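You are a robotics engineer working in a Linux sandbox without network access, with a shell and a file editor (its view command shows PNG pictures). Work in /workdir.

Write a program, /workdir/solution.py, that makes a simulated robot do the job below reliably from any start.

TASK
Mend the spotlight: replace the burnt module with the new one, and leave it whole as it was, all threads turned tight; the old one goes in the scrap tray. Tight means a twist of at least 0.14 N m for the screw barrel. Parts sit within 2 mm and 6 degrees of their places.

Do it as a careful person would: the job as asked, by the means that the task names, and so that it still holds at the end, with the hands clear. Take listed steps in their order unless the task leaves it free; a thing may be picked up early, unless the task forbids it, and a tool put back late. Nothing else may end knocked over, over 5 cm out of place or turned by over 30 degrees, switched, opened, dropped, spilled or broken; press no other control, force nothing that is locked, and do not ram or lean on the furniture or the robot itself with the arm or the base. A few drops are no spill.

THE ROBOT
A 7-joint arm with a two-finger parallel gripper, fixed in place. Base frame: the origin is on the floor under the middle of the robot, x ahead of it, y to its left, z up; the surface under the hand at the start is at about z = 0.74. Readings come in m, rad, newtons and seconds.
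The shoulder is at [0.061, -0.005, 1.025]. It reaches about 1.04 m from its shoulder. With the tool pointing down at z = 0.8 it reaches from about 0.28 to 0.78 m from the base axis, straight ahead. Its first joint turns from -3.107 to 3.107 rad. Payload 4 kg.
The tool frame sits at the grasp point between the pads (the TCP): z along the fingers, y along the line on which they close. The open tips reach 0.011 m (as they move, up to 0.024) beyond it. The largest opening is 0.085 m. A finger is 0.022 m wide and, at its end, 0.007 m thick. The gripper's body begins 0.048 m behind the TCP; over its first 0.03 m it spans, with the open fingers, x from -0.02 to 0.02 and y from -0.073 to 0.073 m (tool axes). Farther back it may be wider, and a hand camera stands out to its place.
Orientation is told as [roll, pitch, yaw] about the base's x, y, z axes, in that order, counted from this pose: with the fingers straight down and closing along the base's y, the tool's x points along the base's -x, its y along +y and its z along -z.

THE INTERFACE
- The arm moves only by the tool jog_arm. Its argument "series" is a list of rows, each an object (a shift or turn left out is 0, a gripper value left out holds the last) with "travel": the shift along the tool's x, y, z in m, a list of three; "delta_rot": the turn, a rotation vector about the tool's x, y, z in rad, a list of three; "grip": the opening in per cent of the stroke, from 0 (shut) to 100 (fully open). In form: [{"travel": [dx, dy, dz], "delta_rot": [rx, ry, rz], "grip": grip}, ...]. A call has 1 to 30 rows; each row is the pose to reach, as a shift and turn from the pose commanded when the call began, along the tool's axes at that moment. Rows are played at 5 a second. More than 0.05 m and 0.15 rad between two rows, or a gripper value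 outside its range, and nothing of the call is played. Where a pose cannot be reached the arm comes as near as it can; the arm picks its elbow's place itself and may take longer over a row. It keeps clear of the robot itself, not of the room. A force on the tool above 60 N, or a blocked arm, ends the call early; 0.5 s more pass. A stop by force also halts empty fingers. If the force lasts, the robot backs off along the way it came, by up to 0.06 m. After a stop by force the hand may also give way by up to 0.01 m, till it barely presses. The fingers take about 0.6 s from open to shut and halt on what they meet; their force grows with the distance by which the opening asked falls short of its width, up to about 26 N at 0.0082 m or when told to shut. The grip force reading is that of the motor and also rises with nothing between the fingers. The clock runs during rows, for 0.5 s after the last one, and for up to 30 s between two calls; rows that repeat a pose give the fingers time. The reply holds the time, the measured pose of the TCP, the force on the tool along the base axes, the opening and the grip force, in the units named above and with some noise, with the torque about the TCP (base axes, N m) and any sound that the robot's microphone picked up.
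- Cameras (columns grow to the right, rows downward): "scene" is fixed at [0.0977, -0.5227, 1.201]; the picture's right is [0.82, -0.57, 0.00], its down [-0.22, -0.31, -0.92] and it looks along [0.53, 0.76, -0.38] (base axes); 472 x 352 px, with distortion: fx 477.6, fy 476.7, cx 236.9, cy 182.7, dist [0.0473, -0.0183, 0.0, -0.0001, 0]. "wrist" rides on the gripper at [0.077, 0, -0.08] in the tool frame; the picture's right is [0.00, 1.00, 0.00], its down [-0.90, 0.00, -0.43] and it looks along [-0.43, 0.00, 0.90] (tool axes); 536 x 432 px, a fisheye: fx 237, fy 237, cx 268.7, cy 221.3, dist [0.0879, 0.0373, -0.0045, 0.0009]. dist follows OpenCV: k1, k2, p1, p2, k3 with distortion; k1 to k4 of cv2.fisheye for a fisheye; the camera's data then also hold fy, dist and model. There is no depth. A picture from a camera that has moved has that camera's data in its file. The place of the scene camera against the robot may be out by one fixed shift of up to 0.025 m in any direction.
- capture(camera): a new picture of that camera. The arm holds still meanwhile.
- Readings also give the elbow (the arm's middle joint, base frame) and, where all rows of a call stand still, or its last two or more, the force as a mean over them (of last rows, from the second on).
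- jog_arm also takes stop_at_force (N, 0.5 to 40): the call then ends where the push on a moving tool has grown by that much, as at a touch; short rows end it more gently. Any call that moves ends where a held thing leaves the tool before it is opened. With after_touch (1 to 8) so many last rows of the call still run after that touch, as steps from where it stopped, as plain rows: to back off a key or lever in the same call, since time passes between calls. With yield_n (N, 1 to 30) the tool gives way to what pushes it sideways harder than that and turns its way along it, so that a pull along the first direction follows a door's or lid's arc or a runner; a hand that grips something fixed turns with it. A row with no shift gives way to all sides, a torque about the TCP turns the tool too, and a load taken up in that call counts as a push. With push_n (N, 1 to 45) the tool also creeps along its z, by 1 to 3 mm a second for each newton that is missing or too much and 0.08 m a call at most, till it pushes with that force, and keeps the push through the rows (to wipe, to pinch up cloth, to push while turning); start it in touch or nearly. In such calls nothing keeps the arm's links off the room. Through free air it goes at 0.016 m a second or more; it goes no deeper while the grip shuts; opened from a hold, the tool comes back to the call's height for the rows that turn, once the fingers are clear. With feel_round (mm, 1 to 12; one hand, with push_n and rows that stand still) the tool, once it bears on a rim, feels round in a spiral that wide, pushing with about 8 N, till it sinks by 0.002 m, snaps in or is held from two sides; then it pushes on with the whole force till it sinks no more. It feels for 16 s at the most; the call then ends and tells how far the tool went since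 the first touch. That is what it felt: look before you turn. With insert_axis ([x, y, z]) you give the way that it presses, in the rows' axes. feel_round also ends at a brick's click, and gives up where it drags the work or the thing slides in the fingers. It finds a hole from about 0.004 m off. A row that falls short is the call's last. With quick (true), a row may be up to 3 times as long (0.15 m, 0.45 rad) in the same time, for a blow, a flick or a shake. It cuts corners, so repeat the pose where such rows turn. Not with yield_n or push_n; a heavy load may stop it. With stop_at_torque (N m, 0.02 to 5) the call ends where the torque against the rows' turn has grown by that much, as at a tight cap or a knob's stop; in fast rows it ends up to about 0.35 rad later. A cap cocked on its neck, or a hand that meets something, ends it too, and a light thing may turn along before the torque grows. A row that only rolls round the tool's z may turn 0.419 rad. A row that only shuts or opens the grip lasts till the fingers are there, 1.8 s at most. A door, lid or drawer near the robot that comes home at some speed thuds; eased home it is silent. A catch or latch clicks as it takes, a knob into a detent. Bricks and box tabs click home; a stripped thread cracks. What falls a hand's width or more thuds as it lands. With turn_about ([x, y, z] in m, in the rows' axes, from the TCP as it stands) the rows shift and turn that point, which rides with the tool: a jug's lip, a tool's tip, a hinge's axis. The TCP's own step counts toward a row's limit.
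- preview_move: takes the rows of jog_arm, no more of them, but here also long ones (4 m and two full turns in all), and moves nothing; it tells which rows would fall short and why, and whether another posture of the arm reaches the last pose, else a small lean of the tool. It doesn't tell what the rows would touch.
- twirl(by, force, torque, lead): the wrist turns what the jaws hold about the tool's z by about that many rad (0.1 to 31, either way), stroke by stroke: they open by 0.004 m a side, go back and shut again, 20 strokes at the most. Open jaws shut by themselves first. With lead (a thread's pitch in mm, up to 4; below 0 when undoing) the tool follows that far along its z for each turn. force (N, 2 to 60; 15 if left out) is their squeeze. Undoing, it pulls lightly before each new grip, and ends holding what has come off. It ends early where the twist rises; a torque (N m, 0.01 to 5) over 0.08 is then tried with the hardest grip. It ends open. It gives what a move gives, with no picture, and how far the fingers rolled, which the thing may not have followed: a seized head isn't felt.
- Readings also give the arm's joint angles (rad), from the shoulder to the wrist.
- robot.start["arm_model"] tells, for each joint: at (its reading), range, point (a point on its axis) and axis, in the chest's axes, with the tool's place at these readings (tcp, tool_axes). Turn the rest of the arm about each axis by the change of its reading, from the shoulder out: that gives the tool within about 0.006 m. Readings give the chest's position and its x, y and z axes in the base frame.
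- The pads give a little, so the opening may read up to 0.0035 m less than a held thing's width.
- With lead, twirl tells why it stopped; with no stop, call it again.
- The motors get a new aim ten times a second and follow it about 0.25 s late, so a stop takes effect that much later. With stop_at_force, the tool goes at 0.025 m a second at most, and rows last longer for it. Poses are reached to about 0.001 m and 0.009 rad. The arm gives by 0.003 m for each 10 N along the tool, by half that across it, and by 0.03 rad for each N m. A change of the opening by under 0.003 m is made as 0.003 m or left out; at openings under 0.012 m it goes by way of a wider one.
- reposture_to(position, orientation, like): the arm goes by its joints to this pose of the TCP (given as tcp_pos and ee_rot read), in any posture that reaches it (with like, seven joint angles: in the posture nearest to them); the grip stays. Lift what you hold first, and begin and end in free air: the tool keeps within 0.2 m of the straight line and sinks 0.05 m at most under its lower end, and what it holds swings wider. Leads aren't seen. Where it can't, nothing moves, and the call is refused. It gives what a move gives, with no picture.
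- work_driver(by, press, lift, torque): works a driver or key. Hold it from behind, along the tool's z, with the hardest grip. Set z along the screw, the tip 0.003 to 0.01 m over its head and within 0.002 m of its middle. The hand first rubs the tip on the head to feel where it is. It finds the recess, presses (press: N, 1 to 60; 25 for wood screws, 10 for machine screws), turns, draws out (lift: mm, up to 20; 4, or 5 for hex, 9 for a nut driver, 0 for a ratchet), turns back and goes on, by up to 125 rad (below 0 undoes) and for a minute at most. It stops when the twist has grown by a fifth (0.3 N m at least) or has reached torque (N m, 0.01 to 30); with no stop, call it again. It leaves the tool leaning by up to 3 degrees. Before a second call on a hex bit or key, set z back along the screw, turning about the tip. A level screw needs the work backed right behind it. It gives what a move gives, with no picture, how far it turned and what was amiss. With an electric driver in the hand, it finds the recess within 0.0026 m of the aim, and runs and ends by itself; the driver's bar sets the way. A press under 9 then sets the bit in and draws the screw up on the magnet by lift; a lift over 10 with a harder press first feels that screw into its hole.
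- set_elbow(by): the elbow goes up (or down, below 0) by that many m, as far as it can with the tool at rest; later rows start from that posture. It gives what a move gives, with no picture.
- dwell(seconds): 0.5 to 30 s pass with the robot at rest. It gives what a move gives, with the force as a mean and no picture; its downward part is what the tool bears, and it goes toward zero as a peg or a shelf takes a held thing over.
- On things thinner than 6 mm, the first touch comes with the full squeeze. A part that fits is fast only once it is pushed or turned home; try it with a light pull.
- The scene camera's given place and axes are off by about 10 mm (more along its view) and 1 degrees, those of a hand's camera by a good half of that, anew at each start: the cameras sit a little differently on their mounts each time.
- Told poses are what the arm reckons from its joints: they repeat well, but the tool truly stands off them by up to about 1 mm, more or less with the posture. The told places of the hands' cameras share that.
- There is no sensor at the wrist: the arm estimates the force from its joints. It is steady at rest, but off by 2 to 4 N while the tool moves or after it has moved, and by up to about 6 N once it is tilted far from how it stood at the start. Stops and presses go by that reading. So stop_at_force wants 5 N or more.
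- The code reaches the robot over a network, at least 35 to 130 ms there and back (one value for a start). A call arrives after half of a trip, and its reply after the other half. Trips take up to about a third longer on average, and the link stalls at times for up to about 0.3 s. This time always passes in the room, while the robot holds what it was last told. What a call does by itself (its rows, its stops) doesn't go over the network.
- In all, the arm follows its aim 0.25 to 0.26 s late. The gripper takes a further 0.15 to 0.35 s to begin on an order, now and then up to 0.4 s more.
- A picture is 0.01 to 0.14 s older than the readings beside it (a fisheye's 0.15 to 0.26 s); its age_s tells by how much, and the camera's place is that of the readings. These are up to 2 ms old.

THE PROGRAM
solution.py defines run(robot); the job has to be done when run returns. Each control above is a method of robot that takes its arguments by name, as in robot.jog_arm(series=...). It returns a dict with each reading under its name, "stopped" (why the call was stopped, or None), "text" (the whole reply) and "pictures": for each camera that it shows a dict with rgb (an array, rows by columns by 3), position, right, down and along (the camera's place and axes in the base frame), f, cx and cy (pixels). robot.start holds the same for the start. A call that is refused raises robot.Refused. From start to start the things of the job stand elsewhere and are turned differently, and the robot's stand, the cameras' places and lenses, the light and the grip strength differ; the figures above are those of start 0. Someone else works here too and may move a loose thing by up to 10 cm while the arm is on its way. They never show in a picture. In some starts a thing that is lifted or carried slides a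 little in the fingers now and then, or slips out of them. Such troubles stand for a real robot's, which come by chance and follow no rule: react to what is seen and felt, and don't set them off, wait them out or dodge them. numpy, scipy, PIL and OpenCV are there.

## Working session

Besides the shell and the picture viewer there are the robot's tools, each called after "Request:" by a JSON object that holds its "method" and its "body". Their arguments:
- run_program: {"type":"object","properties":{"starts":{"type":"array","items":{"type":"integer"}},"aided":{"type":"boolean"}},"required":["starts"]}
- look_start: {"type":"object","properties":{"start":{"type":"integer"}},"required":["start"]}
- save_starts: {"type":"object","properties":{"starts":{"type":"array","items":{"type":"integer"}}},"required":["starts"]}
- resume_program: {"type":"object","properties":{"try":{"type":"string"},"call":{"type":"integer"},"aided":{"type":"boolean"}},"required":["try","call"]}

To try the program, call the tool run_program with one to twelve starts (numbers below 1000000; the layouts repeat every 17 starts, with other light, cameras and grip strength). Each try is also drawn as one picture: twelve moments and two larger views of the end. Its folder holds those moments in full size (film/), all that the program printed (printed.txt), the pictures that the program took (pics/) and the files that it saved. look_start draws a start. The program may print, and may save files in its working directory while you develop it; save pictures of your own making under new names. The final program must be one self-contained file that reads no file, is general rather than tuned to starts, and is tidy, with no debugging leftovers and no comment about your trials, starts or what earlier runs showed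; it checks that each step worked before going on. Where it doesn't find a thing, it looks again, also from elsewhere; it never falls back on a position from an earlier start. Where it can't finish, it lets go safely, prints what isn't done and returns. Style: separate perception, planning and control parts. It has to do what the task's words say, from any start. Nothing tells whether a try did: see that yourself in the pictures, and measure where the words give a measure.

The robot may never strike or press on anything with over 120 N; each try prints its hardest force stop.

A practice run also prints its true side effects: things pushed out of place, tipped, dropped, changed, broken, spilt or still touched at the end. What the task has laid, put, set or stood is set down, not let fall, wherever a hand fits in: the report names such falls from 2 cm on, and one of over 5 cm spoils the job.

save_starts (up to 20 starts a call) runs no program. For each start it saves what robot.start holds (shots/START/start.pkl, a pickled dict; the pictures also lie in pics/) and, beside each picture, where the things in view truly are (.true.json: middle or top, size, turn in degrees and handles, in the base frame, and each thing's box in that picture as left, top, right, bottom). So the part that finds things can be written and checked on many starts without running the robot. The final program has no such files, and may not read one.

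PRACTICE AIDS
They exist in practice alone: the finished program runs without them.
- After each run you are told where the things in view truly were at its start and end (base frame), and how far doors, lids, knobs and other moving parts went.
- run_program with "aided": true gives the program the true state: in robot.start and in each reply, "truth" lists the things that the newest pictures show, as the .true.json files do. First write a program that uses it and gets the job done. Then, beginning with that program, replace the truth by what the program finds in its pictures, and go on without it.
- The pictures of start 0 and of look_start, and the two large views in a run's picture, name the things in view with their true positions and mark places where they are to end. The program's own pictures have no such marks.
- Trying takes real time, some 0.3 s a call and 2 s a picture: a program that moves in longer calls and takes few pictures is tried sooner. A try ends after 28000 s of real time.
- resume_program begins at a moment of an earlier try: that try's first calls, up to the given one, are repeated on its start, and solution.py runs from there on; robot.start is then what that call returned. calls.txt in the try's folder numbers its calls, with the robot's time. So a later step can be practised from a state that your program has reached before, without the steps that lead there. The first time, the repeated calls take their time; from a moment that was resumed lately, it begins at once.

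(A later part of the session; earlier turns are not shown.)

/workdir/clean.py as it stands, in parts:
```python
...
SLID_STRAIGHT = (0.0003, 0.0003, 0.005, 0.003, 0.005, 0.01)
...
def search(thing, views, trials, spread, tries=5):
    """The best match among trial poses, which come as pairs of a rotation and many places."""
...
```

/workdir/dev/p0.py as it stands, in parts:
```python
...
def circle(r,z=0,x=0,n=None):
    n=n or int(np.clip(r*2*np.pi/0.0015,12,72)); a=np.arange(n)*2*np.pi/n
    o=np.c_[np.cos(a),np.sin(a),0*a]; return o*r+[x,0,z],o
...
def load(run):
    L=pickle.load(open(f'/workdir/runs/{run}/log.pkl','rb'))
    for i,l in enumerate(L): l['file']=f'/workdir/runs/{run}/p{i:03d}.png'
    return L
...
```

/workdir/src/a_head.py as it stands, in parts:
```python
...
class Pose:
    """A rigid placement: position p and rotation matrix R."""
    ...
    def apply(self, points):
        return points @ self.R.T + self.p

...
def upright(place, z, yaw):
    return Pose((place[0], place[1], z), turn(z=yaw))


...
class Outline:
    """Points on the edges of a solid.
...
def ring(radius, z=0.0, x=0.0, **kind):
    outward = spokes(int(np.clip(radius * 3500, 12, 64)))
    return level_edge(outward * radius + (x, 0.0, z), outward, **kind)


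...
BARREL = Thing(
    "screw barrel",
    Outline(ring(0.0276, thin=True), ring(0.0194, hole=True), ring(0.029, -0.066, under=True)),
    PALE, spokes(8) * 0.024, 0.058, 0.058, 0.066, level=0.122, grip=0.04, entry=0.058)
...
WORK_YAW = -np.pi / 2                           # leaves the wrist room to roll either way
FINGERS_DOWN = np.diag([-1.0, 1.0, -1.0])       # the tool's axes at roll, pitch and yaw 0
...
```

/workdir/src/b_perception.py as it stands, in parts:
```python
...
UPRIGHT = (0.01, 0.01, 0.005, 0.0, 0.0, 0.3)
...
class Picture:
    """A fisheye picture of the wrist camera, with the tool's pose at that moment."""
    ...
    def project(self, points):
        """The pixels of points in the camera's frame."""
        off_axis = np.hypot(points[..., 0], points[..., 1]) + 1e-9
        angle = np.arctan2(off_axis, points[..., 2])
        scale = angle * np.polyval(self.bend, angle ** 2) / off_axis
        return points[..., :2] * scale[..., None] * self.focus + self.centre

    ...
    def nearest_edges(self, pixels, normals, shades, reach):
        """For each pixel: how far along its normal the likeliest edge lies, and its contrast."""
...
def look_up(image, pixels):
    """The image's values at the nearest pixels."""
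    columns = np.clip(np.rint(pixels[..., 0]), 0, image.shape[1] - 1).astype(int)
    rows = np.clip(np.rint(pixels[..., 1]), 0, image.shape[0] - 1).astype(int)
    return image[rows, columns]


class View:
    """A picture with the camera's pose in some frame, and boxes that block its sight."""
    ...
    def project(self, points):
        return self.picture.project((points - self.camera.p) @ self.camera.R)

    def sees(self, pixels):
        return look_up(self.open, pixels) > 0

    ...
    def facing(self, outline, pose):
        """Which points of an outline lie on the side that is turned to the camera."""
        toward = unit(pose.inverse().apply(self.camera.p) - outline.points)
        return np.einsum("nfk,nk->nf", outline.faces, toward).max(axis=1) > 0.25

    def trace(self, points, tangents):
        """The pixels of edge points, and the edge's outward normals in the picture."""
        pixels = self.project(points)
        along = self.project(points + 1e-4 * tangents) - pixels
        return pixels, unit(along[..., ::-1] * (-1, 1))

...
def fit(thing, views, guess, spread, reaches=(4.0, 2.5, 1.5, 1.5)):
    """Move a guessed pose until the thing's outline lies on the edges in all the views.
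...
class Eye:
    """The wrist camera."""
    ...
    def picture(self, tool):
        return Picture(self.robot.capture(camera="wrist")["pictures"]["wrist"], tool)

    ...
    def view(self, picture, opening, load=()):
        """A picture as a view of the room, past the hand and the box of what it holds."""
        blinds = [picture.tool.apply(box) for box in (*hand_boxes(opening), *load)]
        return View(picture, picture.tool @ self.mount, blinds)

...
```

View /workdir/runs/017_start0/film.png

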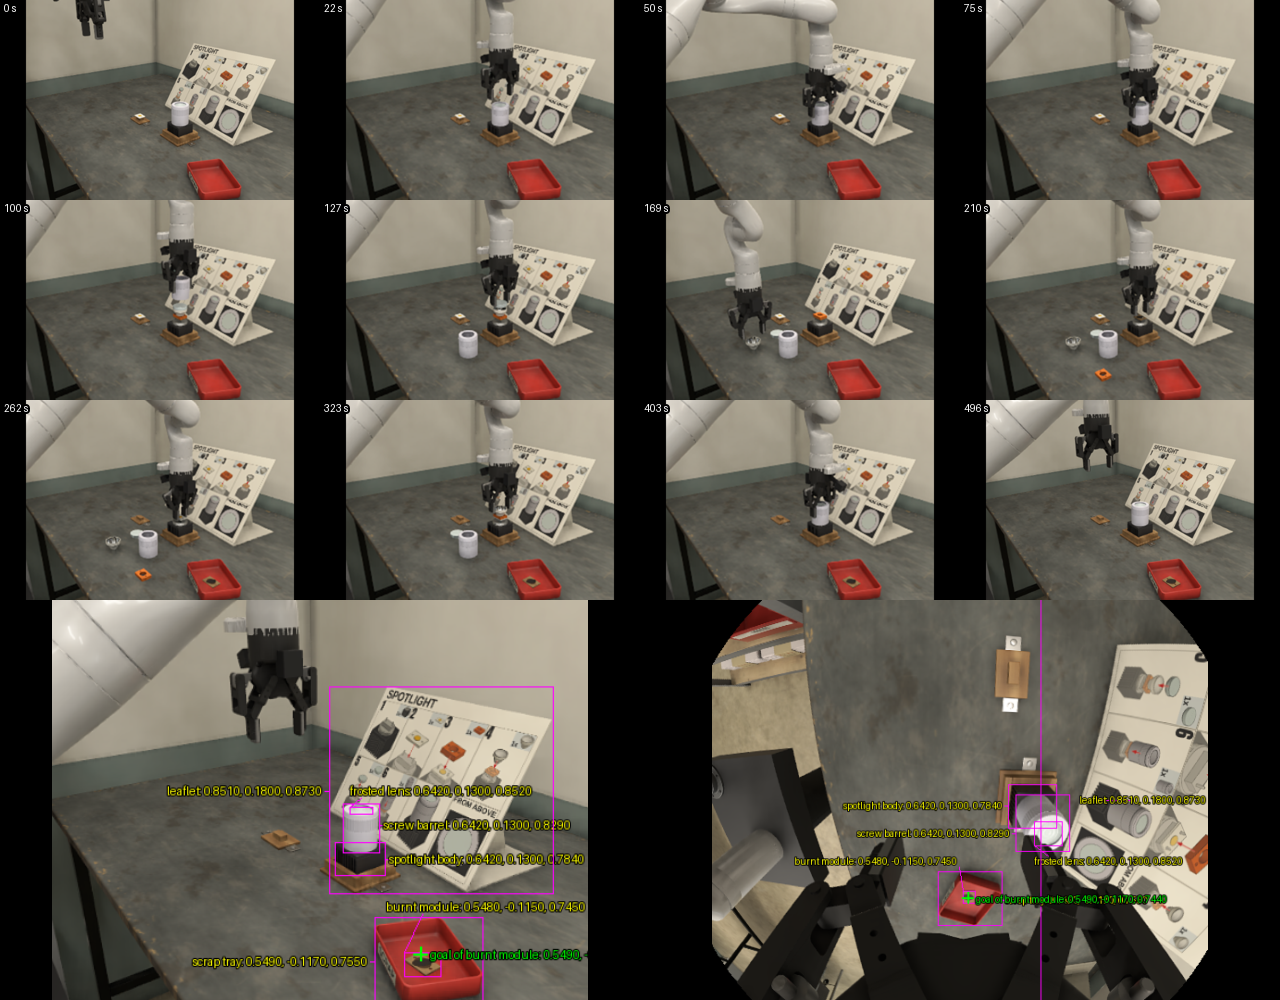

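```bash
cd /workdir && for s in 0 1 3; do echo == $s; sed -n '/> tighten/,$p' runs/017_start$s/log.txt | grep -v "w 0.072" | cut -c1-240; done; grep -n '!!' runs/017_start*/log.txt
```

```text
== 0
 378.6 c279    > tighten 
 382.7 c282        . jog_arm {} [642.4 130.1 844. ] [-0.002, -0.003, -1.567] F [-0.3, -4.3, -0.6] T [0.71, 0.02, 0.13] w 0.0585 12.5   
 387.7 c283        . jog_arm {'stop_at_torque': 0.25} [642.1 129.6 843.3] [-0.004, -0.002, 1.711] F [0.6, -3.0, 1.7] T [0.5, 0.24, 0.12] w 0.0581 13.4   
 395.1 c287        . jog_arm {} [641.9 130.1 844.3] [0.005, -0.005, -1.573] F [-0.2, -2.9, -2.2] T [0.4, 0.15, -0.02] w 0.0585 13.2   
 403.3 c288        . jog_arm {'stop_at_torque': 0.25} [642.3 130.  843.5] [0.003, 0.003, 1.712] F [-0.3, -3.5, 0.6] T [0.42, 0.09, 0.14] w 0.0585 12.7   
 410.4 c292        . jog_arm {} [642.3 129.7 844.1] [0.007, 0.0, -1.574] F [0.7, -2.0, -1.5] T [0.33, 0.14, -0.09] w 0.0581 12.8   
 412.2 c293        . jog_arm {'stop_at_torque': 0.25} [642.1 129.9 844. ] [0.005, -0.002, -1.948] F [0.1, -4.9, -1.0] T [0.9, 0.15, 0.15] w 0.0581 13.3  stopped in row 4: the torque grew by the amount asked; the c 
 414.8 c295        . dwell  [642.1 129.9 844. ] [0.007, -0.002, -2.045] F [2.5, -2.8, -0.6] T [0.43, 0.42, 0.09] w 0.0581 13.0   
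 415.9 c296        . dwell  [642.1 129.9 844. ] [0.007, -0.002, -2.045] F [2.4, -2.7, -0.6] T [0.42, 0.39, 0.08] w 0.0581 13.4   
 417.0 c297        . dwell  [642.1 129.9 844. ] [0.007, -0.002, -2.045] F [2.3, -2.8, -0.6] T [0.43, 0.4, 0.08] w 0.0581 13.1   
 417.0 c297     = twist  -> 0.0833
 421.6 c301     = twist  -> 0.0800
 425.8 c304        . jog_arm {} [642.2 130.  844. ] [0.0, 0.002, -1.571] F [0.9, -1.4, -0.5] T [0.3, 0.27, 0.11] w 0.0581 14.9   
 430.9 c305        . jog_arm {'stop_at_torque': 0.25} [642.4 130.  843.3] [-0.002, 0.0, 1.712] F [2.3, -3.3, 0.4] T [0.5, 0.39, 0.13] w 0.0581 15.1   
 438.7 c309        . jog_arm {} [642.2 129.7 844.7] [-0.002, 0.002, -1.573] F [2.2, -3.6, 0.6] T [0.61, 0.37, 0.22] w 0.0585 15.7   
 443.7 c310        . jog_arm {'stop_at_torque': 0.25} [642.1 130.3 844. ] [-0.002, 0.0, 1.71] F [2.4, 0.0, 0.5] T [0.32, -0.04, 0.03] w 0.0585 15.8   
 451.5 c314        . jog_arm {} [642.3 129.5 844.1] [0.002, 0.0, -1.57] F [0.1, -3.4, -0.6] T [0.49, 0.06, 0.21] w 0.0581 15.3   
 456.5 c315        . jog_arm {'stop_at_torque': 0.25} [642.2 130.5 843.8] [0.0, 0.0, 1.712] F [1.6, 0.3, 1.6] T [0.33, 0.16, -0.01] w 0.0581 15.7   
 464.5 c319        . jog_arm {} [642.2 129.6 844.1] [0.0, 0.0, -1.572] F [-0.3, -2.9, -1.6] T [0.48, 0.07, 0.04] w 0.0585 14.9   
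 470.3 c320        . jog_arm {'stop_at_torque': 0.25} [642.  130.1 843.5] [-0.004, -0.002, 1.714] F [4.3, -2.7, 1.5] T [0.65, 0.38, 0.14] w 0.0585 15.7   
 477.9 c324        . jog_arm {} [642.1 129.8 843.9] [0.002, -0.002, -1.571] F [1.5, -3.7, -1.3] T [0.61, 0.24, 0.04] w 0.0581 14.3   
 479.2 c325        . jog_arm {'stop_at_torque': 0.25} [642.1 129.8 843.8] [0.002, -0.002, -1.827] F [0.1, -3.3, -0.9] T [0.56, 0.23, -0.14] w 0.0581 14.8  stopped in row 4: the torque grew by the amount asked; the c 
 481.8 c327        . dwell  [642.1 129.9 843.8] [0.002, -0.002, -1.913] F [0.4, -3.0, -0.8] T [0.46, 0.0, 0.31] w 0.0581 15.1   
 482.9 c328        . dwell  [642.1 129.9 843.8] [0.002, -0.002, -1.913] F [0.3, -2.8, -0.7] T [0.44, 0.0, 0.32] w 0.0581 14.9   
 484.0 c329        . dwell  [642.1 129.9 843.8] [0.002, -0.002, -1.915] F [0.4, -2.9, -0.8] T [0.45, 0.0, 0.29] w 0.0581 15.3   
 484.0 c329     = twist  -> 0.3067
 488.6 c333     = twist  -> 0.0600
 489.7 c334    > let_go 
 492.0 c336    = let_go -> <642.1 129.8 861.9 y-88.9 t0.0>
 492.0 c336    > confirm  screw barrel <642.2 129.9 861.9 y-88.9 t0.0> 0.0020
 492.0 c337     = search_level screw barrel (v89) 0.8619 [0.6422 0.1299 0.8619] 0.0080 (..) -> 0.93<642.2 130.2 862.0 y-90.0 t0.0>
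 492.0 c337    = confirm -> v89
 492.0 c337  > withdraw 
== 1
 388.1 c315    > tighten 
 389.8 c316        . jog_arm {} [741.6  28.8 850.9] [0.0, 0.004, -1.59] F [0.3, -0.6, -0.3] T [0.1, 0.09, -0.08] w 0.0719 0.0   
 392.0 c318        . jog_arm {} [741.9  29.  843.2] [0.0, 0.003, -1.573] F [0.7, -1.0, 0.0] T [0.2, -0.04, -0.03] w 0.0581 17.2   
 398.6 c319        . jog_arm {'stop_at_torque': 0.25} [741.7  29.5 842.8] [0.002, -0.003, 1.709] F [1.8, 2.5, 2.9] T [0.1, 0.06, 0.09] w 0.0581 17.5   
 405.6 c323        . jog_arm {} [741.7  29.2 843.6] [-0.002, -0.002, -1.573] F [0.2, -0.7, 1.1] T [0.25, 0.0, -0.09] w 0.0583 19.9   
 408.9 c324        . jog_arm {'stop_at_torque': 0.25} [741.6  29.2 843.4] [0.0, -0.002, -2.67] F [0.3, -0.4, 2.4] T [0.11, -0.16, 0.06] w 0.0583 20.0  stopped in row 9: the torque grew by the amount asked; the c 
 411.3 c326        . dwell  [741.6  29.2 843.3] [0.0, -0.002, -2.766] F [0.1, -0.4, 1.2] T [0.07, -0.03, 0.03] w 0.0583 20.2   
 412.3 c327        . dwell  [741.6  29.2 843.3] [0.0, -0.002, -2.766] F [0.0, -0.5, 1.3] T [0.09, -0.04, 0.03] w 0.0583 19.7   
 413.4 c328        . dwell  [741.6  29.2 843.3] [0.0, -0.002, -2.766] F [0.0, -0.5, 1.3] T [0.09, -0.04, 0.03] w 0.0583 19.9   
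 413.4 c328     = twist  -> 0.0300
 417.6 c332     = twist  -> 0.0100
 422.5 c335        . jog_arm {} [741.7  29.4 843.3] [-0.002, 0.002, -1.572] F [0.3, -0.6, 1.3] T [0.14, 0.03, 0.04] w 0.0583 23.5   
 427.6 c336        . jog_arm {'stop_at_torque': 0.25} [741.4  29.6 842.8] [0.001, 0.002, 1.709] F [-2.0, 1.7, 1.9] T [0.09, 0.18, 0.03] w 0.0583 23.4   
 428.7 c337        . jog_arm {} [741.9  29.  841.8] [0.004, 0.002, 1.707] F [0.3, -0.3, 1.1] T [0.18, 0.14, -0.01] w 0.0719 0.2   
 435.0 c340        . jog_arm {} [741.2  29.4 843.4] [0.005, -0.002, -1.574] F [-0.5, 0.4, 0.2] T [0.09, 0.05, -0.02] w 0.0583 23.9   
 441.2 c341        . jog_arm {'stop_at_torque': 0.25} [741.5  29.9 842.7] [0.003, 0.003, 1.709] F [-0.2, 0.4, 1.8] T [0.19, 0.08, 0.0] w 0.0583 23.9   
 448.5 c345        . jog_arm {} [741.4  28.8 843.7] [0.002, 0.003, -1.571] F [-1.4, -0.2, 1.9] T [0.16, -0.16, 0.01] w 0.0581 24.0   
 453.5 c346        . jog_arm {'stop_at_torque': 0.25} [741.5  30.  843.2] [0.004, -0.002, 1.712] F [1.2, 2.6, 2.2] T [0.01, 0.3, 0.0] w 0.0581 24.2   
 461.4 c350        . jog_arm {} [741.9  28.4 843.1] [0.003, -0.002, -1.572] F [-3.3, -0.8, -0.2] T [-0.07, -0.31, -0.08] w 0.0583 24.5   
 470.0 c351        . jog_arm {'stop_at_torque': 0.25} [741.3  29.9 842.7] [0.0, -0.002, 1.712] F [-0.1, 3.8, 1.7] T [-0.03, 0.08, 0.04] w 0.0583 24.3   
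 477.4 c355        . jog_arm {} [742.   28.7 843.7] [0.0, 0.0, -1.571] F [-0.9, -0.4, 0.5] T [0.17, -0.28, -0.02] w 0.0581 24.2   
 482.8 c356        . jog_arm {'stop_at_torque': 0.25} [741.6  29.5 842.8] [0.003, -0.002, 2.042] F [-1.3, 1.4, 0.5] T [-0.13, -0.15, 0.0] w 0.0581 24.5  stopped in row 21: the torque grew by the amount asked; the  
 485.2 c358        . dwell  [741.8  29.1 842.8] [0.002, 0.0, 1.963] F [0.9, 0.6, 0.1] T [-0.21, 0.12, 0.57] w 0.0581 25.1   
 486.2 c359        . dwell  [741.8  29.1 842.8] [0.002, 0.0, 1.963] F [0.8, 0.4, 0.1] T [-0.19, 0.1, 0.59] w 0.0581 25.6   
 487.2 c360        . dwell  [741.8  29.1 842.8] [0.002, 0.0, 1.963] F [1.0, 0.5, 0.3] T [-0.22, 0.14, 0.54] w 0.0581 25.2   
 487.2 c360     = twist  -> 0.5667
 491.5 c364     = twist  -> -0.0400
 494.8 c365    > let_go 
 496.9 c367    = let_go -> <741.6 28.9 861.0 y-91.0 t0.0>
 496.9 c367    > confirm  screw barrel <741.9 28.9 861.0 y-91.0 t0.0> 0.0020
 496.9 c368     = search_level screw barrel (v101) 0.8610 [0.7419 0.0289 0.861 ] 0.0080 (..) -> 0.94<741.6 30.2 861.3 y-90.0 t0.0>
 496.9 c368    = confirm -> v101
 496.9 c368  > withdraw 
== 3
 373.3 c282    > tighten 
 377.1 c285        . jog_arm {} [691.9  79.7 844.8] [-0.005, -0.003, -1.566] F [-0.2, -1.6, 0.9] T [0.13, 0.04, 0.02] w 0.0579 21.0   
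 382.9 c286        . jog_arm {'stop_at_torque': 0.25} [691.7  79.4 844.1] [-0.002, 0.004, 1.714] F [-0.4, -0.7, 2.4] T [0.1, 0.1, -0.05] w 0.0579 21.6   
 391.2 c290        . jog_arm {} [692.1  80.  843.8] [-0.004, -0.003, -1.571] F [0.0, -1.2, -0.5] T [0.21, 0.0, -0.1] w 0.0582 21.5   
 393.1 c291        . jog_arm {'stop_at_torque': 0.25} [692.4  79.9 843.7] [-0.003, -0.003, -2.065] F [-0.1, -0.2, -1.1] T [-0.13, -0.07, 0.11] w 0.0582 21.0  stopped in row 5: the torque grew by the amount asked; the c 
 395.5 c293        . dwell  [692.4  79.9 843.7] [-0.003, -0.003, -2.169] F [-0.1, -0.7, 0.5] T [0.03, -0.12, 0.1] w 0.0582 21.3   
 396.6 c294        . dwell  [692.4  79.9 843.7] [-0.003, -0.003, -2.169] F [0.1, -0.8, 0.8] T [0.06, -0.11, 0.11] w 0.0582 21.2   
 397.7 c295        . dwell  [692.4  79.9 843.7] [-0.003, -0.003, -2.169] F [0.0, -0.7, 0.7] T [0.06, -0.1, 0.11] w 0.0582 21.3   
 397.7 c295     = twist  -> 0.1067
 398.9 c296        . jog_arm {} [692.4  79.9 843.7] [-0.003, -0.003, -2.169] F [-0.2, -0.5, 0.5] T [0.03, -0.13, 0.11] w 0.073 0.1   
 400.0 c297        . dwell  [692.4  79.9 843.7] [-0.003, -0.003, -2.169] F [-0.1, -0.5, 0.6] T [0.03, -0.12, 0.09] w 0.073 0.0   
 401.1 c298        . dwell  [692.4  79.9 843.7] [-0.003, -0.003, -2.169] F [0.0, -0.6, 0.8] T [0.03, -0.12, 0.1] w 0.073 0.1   
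 402.2 c299        . dwell  [692.4  79.9 843.7] [-0.003, -0.003, -2.169] F [0.1, -0.6, 0.6] T [0.03, -0.1, 0.09] w 0.073 0.0   
 402.2 c299     = twist  -> 0.0933
 405.7 c302        . jog_arm {} [692.5  79.9 844.4] [-0.002, -0.002, -1.571] F [0.4, -1.0, 0.6] T [0.12, 0.12, 0.12] w 0.0579 28.9   
 410.7 c303        . jog_arm {'stop_at_torque': 0.25} [692.   79.6 843.9] [-0.002, -0.002, 1.71] F [-2.8, -1.4, 1.3] T [0.06, -0.32, 0.07] w 0.0579 28.2   
 418.3 c307        . jog_arm {} [691.8  79.9 844.2] [-0.002, 0.002, -1.573] F [0.6, -0.1, 0.5] T [-0.09, 0.11, 0.09] w 0.0582 36.3   
 423.3 c308        . jog_arm {'stop_at_torque': 0.25} [691.8  80.1 843.5] [-0.002, 0.002, 1.71] F [-1.3, -1.5, -0.4] T [0.18, -0.12, 0.04] w 0.0582 35.2   
 430.4 c312        . jog_arm {} [691.9  79.9 844.7] [0.001, 0.0, -1.574] F [-0.8, -1.1, -0.2] T [0.14, -0.08, 0.04] w 0.0579 28.4   
 435.8 c313        . jog_arm {'stop_at_torque': 0.25} [692.   80.2 843.7] [0.002, 0.0, 1.712] F [-0.7, -2.1, 3.4] T [0.26, -0.13, 0.1] w 0.0579 27.7   
 442.9 c317        . jog_arm {} [691.7  80.3 844.4] [0.0, 0.0, -1.574] F [-0.8, -0.3, -0.3] T [-0.07, -0.09, 0.04] w 0.0582 31.5   
 447.8 c318        . jog_arm {'stop_at_torque': 0.25} [691.8  80.2 843.7] [0.002, 0.0, 1.711] F [-0.5, -2.2, 1.9] T [0.25, -0.04, -0.09] w 0.0582 32.2   
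 455.6 c322        . jog_arm {} [692.   80.  844.1] [0.0, -0.002, -1.571] F [-0.1, -1.5, -0.3] T [0.16, -0.03, -0.01] w 0.0579 31.9   
 461.4 c323        . jog_arm {'stop_at_torque': 0.25} [692.1  80.3 843.5] [0.0, -0.002, 1.712] F [0.3, -2.9, -0.9] T [0.42, -0.02, 0.2] w 0.0579 31.8  stopped in row 22: the torque grew by the amount asked; the  
 463.9 c325        . dwell  [692.3  80.4 843.3] [0.0, -0.001, 1.621] F [-1.3, -2.3, -0.8] T [0.3, -0.23, 0.24] w 0.0579 31.9   
 465.0 c326        . dwell  [692.3  80.4 843.3] [0.0, -0.001, 1.621] F [-1.1, -2.0, -0.9] T [0.25, -0.22, 0.24] w 0.0579 31.5   
 466.3 c327        . dwell  [692.3  80.4 843.3] [0.0, -0.001, 1.621] F [-1.0, -2.1, -0.9] T [0.28, -0.21, 0.24] w 0.0579 31.8   
 466.3 c327     = twist  -> 0.2400
 470.7 c331     = twist  -> 0.0400
 477.4 c334        . jog_arm {} [692.2  79.3 844.7] [-0.003, 0.0, -1.573] F [-2.4, -3.2, 1.3] T [0.14, -0.27, -0.01] w 0.0582 36.4   
 478.3 c335        . jog_arm {'stop_at_torque': 0.25} [692.2  79.2 844.7] [-0.004, 0.0, -1.644] F [-0.4, -1.7, 0.6] T [0.12, 0.05, -0.21] w 0.0582 36.7  stopped in row 2: the torque grew by the amount asked; the c 
 480.8 c337        . dwell  [692.1  79.2 844.7] [-0.003, 0.002, -1.728] F [-0.6, -1.5, -0.5] T [0.1, -0.13, 0.14] w 0.0582 36.3   
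 481.9 c338        . dwell  [692.1  79.2 844.7] [-0.003, 0.002, -1.728] F [-0.8, -1.2, -0.1] T [0.08, -0.17, 0.15] w 0.0582 35.8   
 483.0 c339        . dwell  [692.1  79.2 844.7] [-0.003, 0.002, -1.728] F [-0.7, -1.2, -0.4] T [0.1, -0.18, 0.14] w 0.0582 36.1   
 483.0 c339     = twist  -> 0.1433
 487.5 c343     = twist  -> -0.1000
 488.2 c344    > let_go 
 490.4 c346    = let_go -> <692.1 79.9 862.4 y-90.6 t0.0>
 490.4 c346    > confirm  screw barrel <692.6 79.6 862.4 y-90.6 t0.0> 0.0020
 490.4 c347     = search_level screw barrel (v91) 0.8624 [0.6926 0.0796 0.8624] 0.0080 (..) -> 0.98<692.1 79.8 862.3 y-90.0 t0.0>
 490.4 c347    = confirm -> v91
 490.4 c347  > withdraw 
runs/017_start2/log.txt:441: 423.4 c318      !! RAISE locate the screw barrel is nowhere in sight and in reach
```

```bash
cd /workdir && sed -n '/move  screw barrel install/,$p' runs/017_start2/log.txt | cut -c1-200 | head -60
```

```text
 344.2 c262  > move  screw barrel install
 344.2 c262   > pick  screw barrel
 344.2 c262    > take_hold  screw barrel
 344.2 c262     > locate  screw barrel
 344.2 c262      > sight  screw barrel <448.3 56.3 805.8 y-90.0 t0.0>
 346.8 c264       = search_level screw barrel (v84) 0.8058 [0.4483 0.0563 0.8058] 0.0200 (..) -> 0.74<448.2 56.4 806.5 y-89.9 t0.0>
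 346.8 c264      = sight -> (<448.2 56.4 806.5 y-89.9 t0.0> v84)
 346.8 c264      = plan_grip  screw barrel <448.2 56.4 806.5 y-89.9 t0.0> -> <448.2 56.4 785.9 y-90.0 t180.0>
 349.9 c267        fit screw barrel (v84 v85) <448.2 56.4 806.5 y-89.9 t0.0> -> 0.54<448.3 56.6 806.2 y-89.9 t0.0>
 349.9 c267      > look_twice  [0.4483 0.0563 1.08  ] 0.9407
 355.1 c272      = look_twice -> (v86 v87)
 355.1 c272      = search_level screw barrel (v86 v87) 0.8100 [0.4483 0.0563 1.08  ] 0.4500 -> 0.92<447.9 57.2 805.6 y-90.0 t0.0>
 355.1 c272      = search_level screw barrel (v86 v87) 0.8600 [0.4483 0.0563 1.08  ] 0.4500 -> 0.32<590.4 77.4 856.3 y-90.1 t0.0>
 355.1 c272      > sight  screw barrel <447.9 57.2 805.6 y-90.0 t0.0>
 357.5 c274       = search_level screw barrel (v88) 0.8056 [0.4479 0.0572 0.8056] 0.0200 (..) -> 0.81<448.3 56.4 806.3 y-89.9 t0.0>
 357.5 c274      = sight -> (<448.3 56.4 806.3 y-89.9 t0.0> v88)
 357.5 c274      = plan_grip  screw barrel <448.3 56.4 806.3 y-89.9 t0.0> -> <448.3 56.4 785.8 y-90.0 t180.0>
 360.7 c277        fit screw barrel (v88 v89) <448.3 56.4 806.3 y-89.9 t0.0> -> 0.55<448.4 56.5 806.5 y-89.9 t0.0>
 360.7 c277      > look_twice  (0.5300 0.2000) 1.0800
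 368.0 c282      = look_twice -> (v90 v91)
 368.0 c282      = search_level screw barrel (v90 v91) 0.8100 (0.5300 0.2000) 0.4500 -> 0.93<446.7 57.5 802.6 y-90.0 t0.0>
 368.0 c282      = search_level screw barrel (v90 v91) 0.8600 (0.5300 0.2000) 0.4500 -> 0.53<462.7 91.1 849.9 y-90.0 t0.0>
 368.0 c282      > sight  screw barrel <446.7 57.5 802.6 y-90.0 t0.0>
 371.8 c284       = search_level screw barrel (v92) 0.8026 [0.4467 0.0575 0.8026] 0.0200 (..) -> 0.80<448.3 56.4 803.9 y-89.9 t0.0>
 371.8 c284      = sight -> (<448.3 56.4 803.9 y-89.9 t0.0> v92)
 371.8 c284      = plan_grip  screw barrel <448.3 56.4 803.9 y-89.9 t0.0> -> <448.3 56.4 783.3 y-90.0 t180.0>
 375.3 c287        fit screw barrel (v92 v93) <448.3 56.4 803.9 y-89.9 t0.0> -> 0.56<448.5 56.8 806.7 y-89.9 t0.0>
 375.3 c287      > look_twice  (0.5300 -0.0500) 1.0800
 381.7 c292      = look_twice -> (v94 v95)
 381.7 c292      = search_level screw barrel (v94 v95) 0.8100 (0.5300 -0.0500) 0.4500 -> 0.92<448.6 57.8 808.5 y-90.0 t0.0>
 381.7 c292      = search_level screw barrel (v94 v95) 0.8600 (0.5300 -0.0500) 0.4500 -> 0.83<548.8 -348.1 856.3 y-90.0 t0.0>
 381.7 c292      > sight  screw barrel <448.6 57.8 808.5 y-90.0 t0.0>
 385.2 c294       = search_level screw barrel (v96) 0.8085 [0.4486 0.0578 0.8085] 0.0200 (..) -> 0.73<448.3 56.4 808.7 y-90.0 t0.0>
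 385.2 c294      = sight -> (<448.3 56.4 808.7 y-90.0 t0.0> v96)
 385.2 c294      = plan_grip  screw barrel <448.3 56.4 808.7 y-90.0 t0.0> -> <448.3 56.4 788.1 y-90.0 t180.0>
 388.4 c297        fit screw barrel (v96 v97) <448.3 56.4 808.7 y-90.0 t0.0> -> 0.51<448.4 56.4 806.2 y-89.9 t0.0>
 388.4 c297      > look_twice  (0.4500 0.4200) 1.0800
 397.1 c302      = look_twice -> (v98 v99)
 397.1 c302      = search_level screw barrel (v98 v99) 0.8100 (0.4500 0.4200) 0.4500 -> 0.86<446.1 56.3 800.1 y-90.0 t0.0>
 397.1 c302      = search_level screw barrel (v98 v99) 0.8600 (0.4500 0.4200) 0.4500 -> 0.64<451.7 125.3 853.2 y-90.0 t0.0>
 397.1 c302      > sight  screw barrel <446.1 56.3 800.1 y-90.0 t0.0>
 402.1 c304       = search_level screw barrel (v100) 0.8001 [0.4461 0.0563 0.8001] 0.0200 (..) -> 0.16<439.1 59.1 800.9 y-90.0 t0.0>
 402.1 c304      = sight -> (None v100)
 402.1 c304      > look_twice  (0.4800 -0.3000) 1.0800
 409.4 c309      = look_twice -> (v101 v102)
 409.4 c309      = search_level screw barrel (v101 v102) 0.8100 (0.4800 -0.3000) 0.4500 -> 0.68<548.9 -397.0 825.4 y-90.0 t0.0>
 409.4 c309      = search_level screw barrel (v101 v102) 0.8600 (0.4800 -0.3000) 0.4500 -> 0.57<542.4 -518.6 855.3 y-90.0 t0.0>
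 409.4 c309      > look_twice  (0.3800 0.1000) 1.0800
 416.7 c313      = look_twice -> (v103 v104)
 416.7 c313      = search_level screw barrel (v103 v104) 0.8100 (0.3800 0.1000) 0.4500 -> 0.95<447.1 59.1 806.2 y-90.0 t0.0>
 416.7 c313      = search_level screw barrel (v103 v104) 0.8600 (0.3800 0.1000) 0.4500 -> 0.43<435.6 76.1 857.5 y-90.0 t0.0>
 416.7 c313      > sight  screw barrel <447.1 59.1 806.2 y-90.0 t0.0>
 420.2 c315       = search_level screw barrel (v105) 0.8062 [0.4471 0.0591 0.8062] 0.0200 (..) -> 0.81<448.4 56.6 806.9 y-89.9 t0.0>
 420.2 c315      = sight -> (<448.4 56.6 806.9 y-89.9 t0.0> v105)
 420.2 c315      = plan_grip  screw barrel <448.4 56.6 806.9 y-89.9 t0.0> -> <448.4 56.6 786.3 y-90.0 t180.0>
 423.4 c318        fit screw barrel (v105 v106) <448.4 56.6 806.9 y-89.9 t0.0> -> 0.52<448.4 56.6 806.4 y-89.9 t0.0>
 423.4 c318      !! RAISE locate the screw barrel is nowhere in sight and in reach
 423.4 c318  > give_up 
 423.4 c318   > recover 
 425.2 c319       . dwell  [448.9  57.  843.3] [0.002, -0.002, -1.567] F [-0.8, -0.3, 1.6] T [-0.02, -0.08, 0.09] w 0.0723 0.1   
```

```bash
cd /workdir && cat dev/lib.py dev/p0.py | head -80; python3 -c "
import pickle
P=pickle.load(open('runs/017_start2/log.pkl','rb'))
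print(P[85].keys()); print(P[85]['cam'].keys()); print(P[85]['last'].keys()); print(P[85]['truth']['screw barrel'])"
```

```text
import sys,glob,pickle,time
exec(open('/workdir/src/a_head.py').read()+open('/workdir/src/b_perception.py').read()); WORK_YAW=-np.pi/2
np.set_printoptions(precision=2,suppress=True,linewidth=200)
from p0 import load,pic,RUNS,vec
def overlay(view,thing,pose,S=4,half=80):
    c=view.project(pose.apply(np.array([0,0,-thing.height/3]))).round().astype(int); x0,y0=np.clip(c-half,0,[536-2*half,432-2*half])
    im=cv2.resize(view.picture.image[y0:y0+2*half,x0:x0+2*half,::-1].clip(0,255).astype(np.uint8),None,fx=S,fy=S,interpolation=cv2.INTER_CUBIC)
    o=thing.outline; f=view.facing(o,pose); u,n=view.trace(pose.apply(o.points[f]),o.tangents[f]@pose.R.T)
    if len(u):
      d,g=view.picture.nearest_edges(u,n,o.shades[f],1.5)
      for q,e,s,ok in zip(u,d,g,view.sees(u)): cv2.circle(im,tuple((((q-[x0,y0]+0.5)*S-0.5)*16).astype(int)),24,(255,0,0) if not ok else (0,255,0) if abs(e)<0.9 and s>3.5 else (0,0,255),-1,cv2.LINE_AA,4)
    return im
def tile(ims,cols,out='/workdir/v/a.png'):
    while len(ims)%cols: ims.append(ims[0]*0)
    cv2.imwrite(out,np.vstack([np.hstack(ims[i:i+cols]) for i in range(0,len(ims),cols)]))
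import numpy as np, cv2, pickle, glob
from scipy.spatial.transform import Rotation
np.set_printoptions(precision=3,suppress=True,linewidth=200)
class Pose:
    def __init__(s,p=(0,0,0),R=None):
        s.p=np.array(p,float); s.R=np.eye(3) if R is None else np.array(R,float)
    def __matmul__(s,o): return Pose(s.p+s.R@o.p,s.R@o.R)
    def inv(s): return Pose(-s.R.T@s.p,s.R.T)
    def apply(s,x): return x@s.R.T+s.p
    def nudged(s,d): return s@Pose(d[:3],cv2.Rodrigues(np.array(d[3:6],float))[0])
def rz(a): return Rotation.from_euler('z',a).as_matrix()
class View:
    def __init__(s,pic):
        s.rgb=pic['rgb']; s.img=cv2.GaussianBlur(pic['rgb'].astype(np.float32),(0,0),0.6)
        s.told=Pose(pic['position'],Rotation.from_matrix(np.column_stack([pic['right'],pic['down'],pic['along']])).as_matrix())
        s.f=np.array([pic['f'],pic['fy']]); s.c=np.array([pic['cx'],pic['cy']]); s.k=pic['dist']; s.cam=s.told
    def project(s,X,cam=None):
        cam=cam or s.cam
        q=(X-cam.p)@cam.R; r=np.hypot(q[...,0],q[...,1])+1e-9; t=np.arctan2(r,q[...,2]); t2=t*t; k=s.k
        d=t*(1+t2*(k[0]+t2*(k[1]+t2*(k[2]+t2*k[3]))))/r
        return q[...,:2]*d[...,None]*s.f+s.c
    def sample(s,u):
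        return cv2.remap(s.img,u.astype(np.float32),None,cv2.INTER_CUBIC,borderMode=cv2.BORDER_REPLICATE)
    def edges(s,u,n,reach):
        d=np.arange(-reach-1.5,reach+1.51,0.5); t=n[:,::-1]*[1,-1]
        prof=sum(s.sample((u+k*t)[:,None]+d[None,:,None]*n[:,None]) for k in (-0.8,0,0.8))/3
        g=np.linalg.norm(prof[:,2:]-prof[:,:-2],axis=2)/np.sqrt(3); d=d[2:-2]
        a,b,c=g[:,:-2],g[:,1:-1],g[:,2:]
        merit=((b>=a)&(b>c))*b/(b+8)*np.exp(-0.5*(d/reach)**2)
        i=merit.argmax(1); j=np.arange(len(u)); a,b,c=a[j,i],b[j,i],c[j,i]
        return d[i]+0.25*np.clip((a-c)/np.minimum(a-2*b+c,-1e-6),-1,1), b*(merit[j,i]>0)
def circle(r,z=0,x=0,n=None):
    n=n or int(np.clip(r*2*np.pi/0.0015,12,72)); a=np.arange(n)*2*np.pi/n
    o=np.c_[np.cos(a),np.sin(a),0*a]; return o*r+[x,0,z],o
def rect(a,b,z=0,n=14,cut=0.0015):
    P=[];O=[]
    for sg in (1,-1):
        P+=[[sg*a,t,z] for t in np.linspace(cut-b,b-cut,n)]; O+=[[sg,0,0]]*n
        P+=[[t,sg*b,z] for t in np.linspace(cut-a,a-cut,n)]; O+=[[0,sg,0]]*n
    return np.array(P,float),np.array(O,float)
def join(top,low=()):
    P=np.vstack([x[0] for x in list(top)+list(low)]); O=np.vstack([x[1] for x in list(top)+list(low)])
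    return P,O,np.arange(len(P))>=sum(len(x[0]) for x in top)
def fit(model,geo,views,pose,spread,mount,mspread,gspread,reaches=(6,4,2.5,1.5,1.5),intr=0):
    """model(geo)->P,O,low"""
    sig=np.r_[spread,mspread,np.ones(len(geo))*gspread,np.array([1,1,1])*intr]; free=np.flatnonzero(sig>0); x=np.zeros(len(sig))
    def proj(x,v,P): 
        u=v.project(pose.nudged(x[:6]).apply(P),v.told@mount.nudged(x[6:12])); return (u-v.c)*(1+x[-3]/237)+v.c+x[-2:]
    for reach in reaches:
        P,O,low=model(geo+x[12:-3]); M=[]; ps=pose.nudged(x[:6])
        for v in views:
            eye=ps.inv().apply((v.told@mount.nudged(x[6:12])).p)-P; eye/=np.linalg.norm(eye,axis=1)[:,None]
            u=proj(x,v,P); t=proj(x,v,P+1e-4*np.cross(O,[0,0,1]))-u; n=t[:,::-1]*[1,-1]; n/=np.linalg.norm(n,axis=1)[:,None]
            ok=(~low|((eye*O).sum(1)>0.25))&(u[:,0]>4)&(u[:,0]<531)&(u[:,1]>4)&(u[:,1]<400)
            if not ok.any(): continue
            d,g=v.edges(u[ok],n[ok],reach); M.append((v,ok,n[ok],u[ok]+d[:,None]*n[ok],g))
        def res(x):
            P=model(geo+x[12:-3])[0] if gspread else P0
            return np.concatenate([((proj(x,v,P[ok])-q)*n).sum(1) for v,ok,n,q,g in M])
        P0=P; g=np.concatenate([m[4] for m in M]); r=res(x)
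        J=np.column_stack([(res(x+np.eye(len(x))[i]*1e-5)-r)/1e-5 for i in free]); dx=np.zeros(len(free))
        for sc in (reach,reach/2,reach/3,reach/4,reach/4):
            e=r+J@dx; w=(g*g/(g*g+36))/(1+(e/sc)**2)/0.5**2
            H=J.T@(J*w[:,None])+np.diag(sig[free]**-2.)
            dx=-np.linalg.solve(H,J.T@(w*r)+x[free]/sig[free]**2)
dict_keys(['cam', 'last', 'truth', 'mount'])
dict_keys(['position', 'right', 'down', 'along', 'f', 'cx', 'cy', 'fy', 'dist', 'model', 'age_s'])
dict_keys(['stopped', 'text', 'time', 'tcp_pos', 'ee_rot', 'force', 'torque', 'gripper_width', 'finger_force', 'joint angles', 'elbow', "joints allow a turn about the tool's z of", 'chest position', 'chest axes'])
{'name': 'screw barrel', 'centre': [0.448, 0.055, 0.773], 'size': [0.058, 0.058, 0.066], 'yaw': 34.0, 'tilt': 0, 'foot_top_z': [0.74, 0.806]}
```

```bash
cd /workdir && cat > dev/rl.py <<'E'
"""Load views from the runs of the full program."""
import sys,glob,pickle,time,functools
exec(open('/workdir/src/a_head.py').read()+open('/workdir/src/b_perception.py').read()+open('/workdir/src/c_planning.py').read())
np.set_printoptions(precision=2,suppress=True,linewidth=200)
@functools.lru_cache(None)
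def LOG(run): return pickle.load(open(f'/workdir/runs/{run}/log.pkl','rb'))
def getview(run,i,blind=True,mount=None):
    e=LOG(run)[i]; l=e['last']
    tool=Pose(l['tcp_pos'],Rotation.from_euler('xyz',l['ee_rot']).as_matrix()@FINGERS_DOWN)
    p=Picture(dict(e['cam'],rgb=cv2.imread(f'/workdir/runs/{run}/p{i:03d}.png')[:,:,::-1]),tool)
    eye=Eye(None); eye.mount=Pose(*(mount or LOG(run)[-1]['mount']))
    v=eye.view(p,l['gripper_width']) if blind else View(p,p.tool@eye.mount)
    v.eye=eye; v.truth=e['truth']; v.last=l
    return v
def overlay(view,thing,pose,S=3,half=100,dots=True):
    c=view.project(pose.apply(np.array([0,0,-thing.height/3]))).round().astype(int); x0,y0=np.clip(c-half,0,[536-2*half,432-2*half])
    im=cv2.resize(view.picture.image[y0:y0+2*half,x0:x0+2*half,::-1].clip(0,255).astype(np.uint8),None,fx=S,fy=S,interpolation=cv2.INTER_CUBIC)
    o=thing.outline; f=view.facing(o,pose); u,n=view.trace(pose.apply(o.points[f]),o.tangents[f]@pose.R.T)
    if len(u) and dots:
      d,g=view.picture.nearest_edges(u,n,o.shades[f],1.5)
      for q,e,s,ok in zip(u,d,g,view.sees(u)&~look_up(view.picture.glare,u)): cv2.circle(im,tuple((((q-[x0,y0]+0.5)*S-0.5)*16).astype(int)),24,(255,0,0) if not ok else (0,255,0) if abs(e)<0.9 and s>3.5 else (0,0,255),-1,cv2.LINE_AA,4)
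    return im
def tile(ims,cols,out='/workdir/v/a.png'):
    while len(ims)%cols: ims.append(ims[0]*0)
    cv2.imwrite(out,np.vstack([np.hstack(ims[i:i+cols]) for i in range(0,len(ims),cols)]))
def F(x):
    if isinstance(x,Match): return f"{x.support:.2f}"+F(x.pose)
    return f"<{x.p[0]*1000:.1f} {x.p[1]*1000:.1f} {x.p[2]*1000:.1f} y{np.degrees(x.yaw):.1f} t{np.degrees(x.tilt):.1f}>"
E
cat > dev/u1.py <<'E'
from rl import *
ims=[]
for run,a,p in (('017_start2',84,(0.4483,0.0564,0.8062)),('017_start0',6,(0.6422,0.130,0.8625)),('017_start1',6,(0.742,0.03,0.8625))):
    vs=[getview(run,a),getview(run,a+1)]
    m=fit(BARREL,vs,upright(p,p[2],WORK_YAW),UPRIGHT,(6,4,2.5,1.5,1.5)); print(F(m))
    ims+=[overlay(v,BARREL,m.pose,half=90) for v in vs]
tile([ims[i] for i in (0,2,4,1,3,5)],3)
E
cd dev && python3 u1.py; cd ..; grep -h "fit screw barrel" runs/017*/log.txt | cut -c1-150
```

```text
0.54<448.3 56.6 806.2 y-89.9 t0.0>
0.77<642.2 130.0 863.2 y-90.0 t0.0>
0.96<740.5 28.9 862.3 y-90.0 t0.0>
  23.3 c19         fit screw barrel (v6 v7) <642.2 130.2 864.4 y-90.0 t0.0> -> 0.77<642.2 130.0 863.2 y-89.9 t0.0>
 356.7 c264        fit screw barrel (v82 v83) <497.2 105.1 806.2 y-90.0 t0.0> -> 0.82<497.4 105.2 806.0 y-89.9 t0.0>
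  26.6 c23         fit screw barrel (v8 v9) <741.6 29.1 861.0 y-90.0 t0.0> -> 0.84<741.6 29.1 860.5 y-90.1 t0.0>
 366.5 c298        fit screw barrel (v93 v94) <596.2 4.5 805.9 y-89.9 t0.0> -> 0.95<596.3 4.5 805.6 y-89.9 t0.0>
  22.8 c19         fit screw barrel (v6 v7) <593.0 81.2 863.7 y-89.9 t0.0> -> 0.64<593.0 81.1 862.8 y-89.8 t0.0>
 349.9 c267        fit screw barrel (v84 v85) <448.2 56.4 806.5 y-89.9 t0.0> -> 0.54<448.3 56.6 806.2 y-89.9 t0.0>
 360.7 c277        fit screw barrel (v88 v89) <448.3 56.4 806.3 y-89.9 t0.0> -> 0.55<448.4 56.5 806.5 y-89.9 t0.0>
 375.3 c287        fit screw barrel (v92 v93) <448.3 56.4 803.9 y-89.9 t0.0> -> 0.56<448.5 56.8 806.7 y-89.9 t0.0>
 388.4 c297        fit screw barrel (v96 v97) <448.3 56.4 808.7 y-90.0 t0.0> -> 0.51<448.4 56.4 806.2 y-89.9 t0.0>
 423.4 c318        fit screw barrel (v105 v106) <448.4 56.6 806.9 y-89.9 t0.0> -> 0.52<448.4 56.6 806.4 y-89.9 t0.0>
  27.9 c23         fit screw barrel (v8 v9) <692.1 79.8 863.2 y-90.0 t0.0> -> 0.73<692.0 79.8 862.9 y-89.9 t0.0>
 351.4 c267        fit screw barrel (v84 v85) <546.6 54.4 806.4 y-89.9 t0.0> -> 0.73<546.8 54.5 806.5 y-89.9 t0.0>
```

View /workdir/v/a.png

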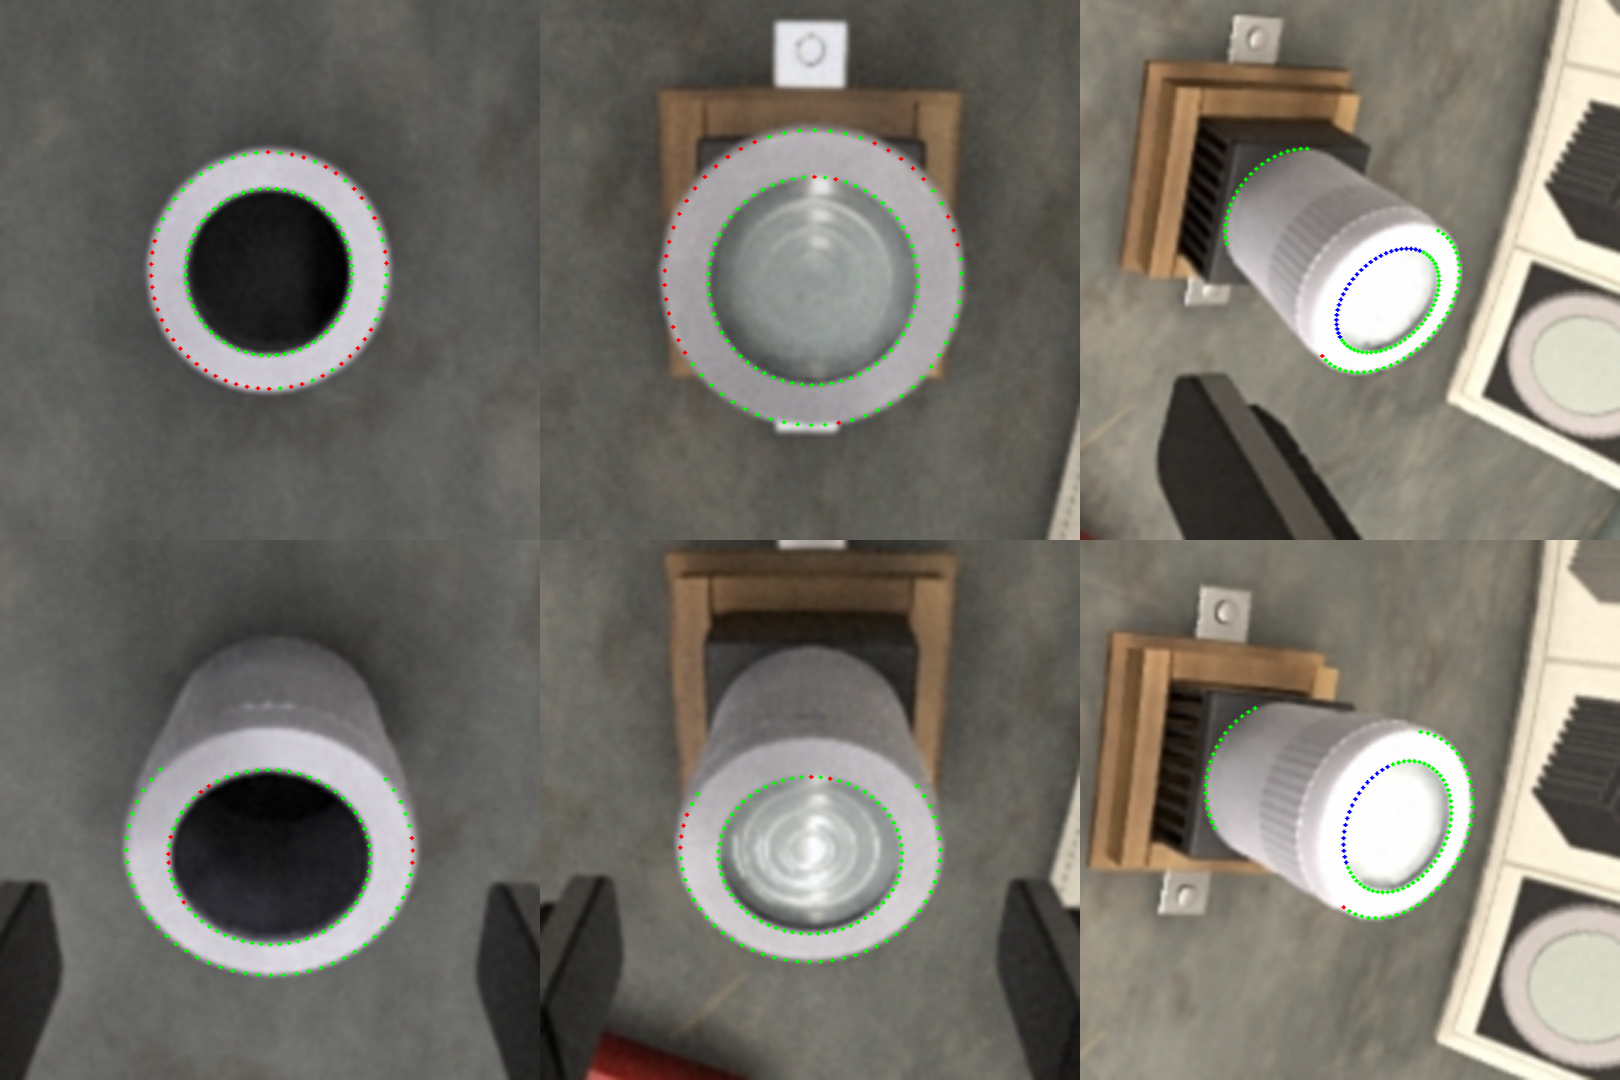

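```bash
cd /workdir && cat > dev/u2.py <<'E'
from rl import *
import re,dataclasses
cases=[]
for d in sorted(glob.glob('/workdir/runs/017*')):
    run=d.split('/')[-1]
    for l in open(d+'/log.txt'):
        m=re.search(r'(fit|search_level) screw barrel \((v[v\d ]+)\).*-> ([\d.]+)<(\S+) (\S+) (\S+) ',l)
        if m and float(m[3])>0.5 and not (m[1]=='search_level' and float(m[3])<0.72) and float(m[5])>-200:
            cases.append(([getview(run,int(x[1:])) for x in m[2].split()],upright([float(m[4])/1e3,float(m[5])/1e3],float(m[6])/1e3,WORK_YAW),UPRIGHT))
        m=re.search(r'find_in_hand  p(\d+) screw barrel.*-> \(([\d.]+)<(\S+) (\S+) (\S+) ',l)
        if m and int(m[1])%2:
            v=getview(run,int(m[1])); cases.append(([View(v.picture,v.eye.mount)],Pose(np.array([m[3],m[4],m[5]],float)/1e3,FINGERS_DOWN),SLID_STRAIGHT))
print(len(cases))
for r,z,ri,zi in [(0.0276,0,0.0194,0),(0.028,-0.0004,0.0194,0),(0.0283,-0.0007,0.0194,0),(0.0286,-0.001,0.0194,0),(0.029,-0.0015,0.0194,0),(0.0286,-0.0015,0.0194,0),(0.0286,-0.001,0.0191,-0.0003),(0.0283,-0.0007,0.0191,-0.0003),(0.0286,-0.001,0.0196,0),(0.0284,-0.001,0.0194,0)]:
    T=dataclasses.replace(BARREL,outline=Outline(ring(r,z,thin=True), ring(ri,zi, hole=True), ring(0.029, -0.066, under=True)))
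    M=[fit(T,v,p,s) for v,p,s in cases]; S=np.array([m.support for m in M])
    dz=np.array([min([m.pose.z-0.806,m.pose.z-0.862],key=abs) for m,c in zip(M,cases) if len(c[0])==2 and c[0][0].camera.z<1.02])*1e3
    print(r,z,ri,zi,'mean',S.mean().round(3),np.sort(S)[:8],dz.mean().round(2),dz.std().round(2))
E
cd dev && python3 u2.py
```

```text
59
0.0276 0 0.0194 0 mean 0.851 [0.51 0.52 0.54 0.57 0.57 0.65 0.66 0.7 ] 0.29 0.68
0.028 -0.0004 0.0194 0 mean 0.929 [0.8  0.81 0.81 0.84 0.84 0.85 0.86 0.86] 0.24 0.62
0.0283 -0.0007 0.0194 0 mean 0.925 [0.82 0.85 0.85 0.85 0.85 0.86 0.86 0.86] 0.05 0.74
0.0286 -0.001 0.0194 0 mean 0.917 [0.78 0.83 0.84 0.84 0.84 0.85 0.86 0.86] -0.23 0.72
0.029 -0.0015 0.0194 0 mean 0.885 [0.69 0.69 0.72 0.74 0.74 0.75 0.76 0.77] -0.67 0.62
0.0286 -0.0015 0.0194 0 mean 0.874 [0.67 0.69 0.71 0.71 0.71 0.72 0.72 0.72] -0.24 0.72
0.0286 -0.001 0.0191 -0.0003 mean 0.9 [0.74 0.79 0.79 0.79 0.82 0.83 0.84 0.84] 0.08 0.66
0.0283 -0.0007 0.0191 -0.0003 mean 0.908 [0.79 0.81 0.82 0.83 0.83 0.84 0.84 0.84] 0.52 0.69
0.0286 -0.001 0.0196 0 mean 0.895 [0.69 0.73 0.74 0.74 0.75 0.76 0.77 0.78] -0.43 0.67
0.0284 -0.001 0.0194 0 mean 0.912 [0.74 0.75 0.78 0.81 0.82 0.82 0.83 0.84] -0.04 0.74
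```

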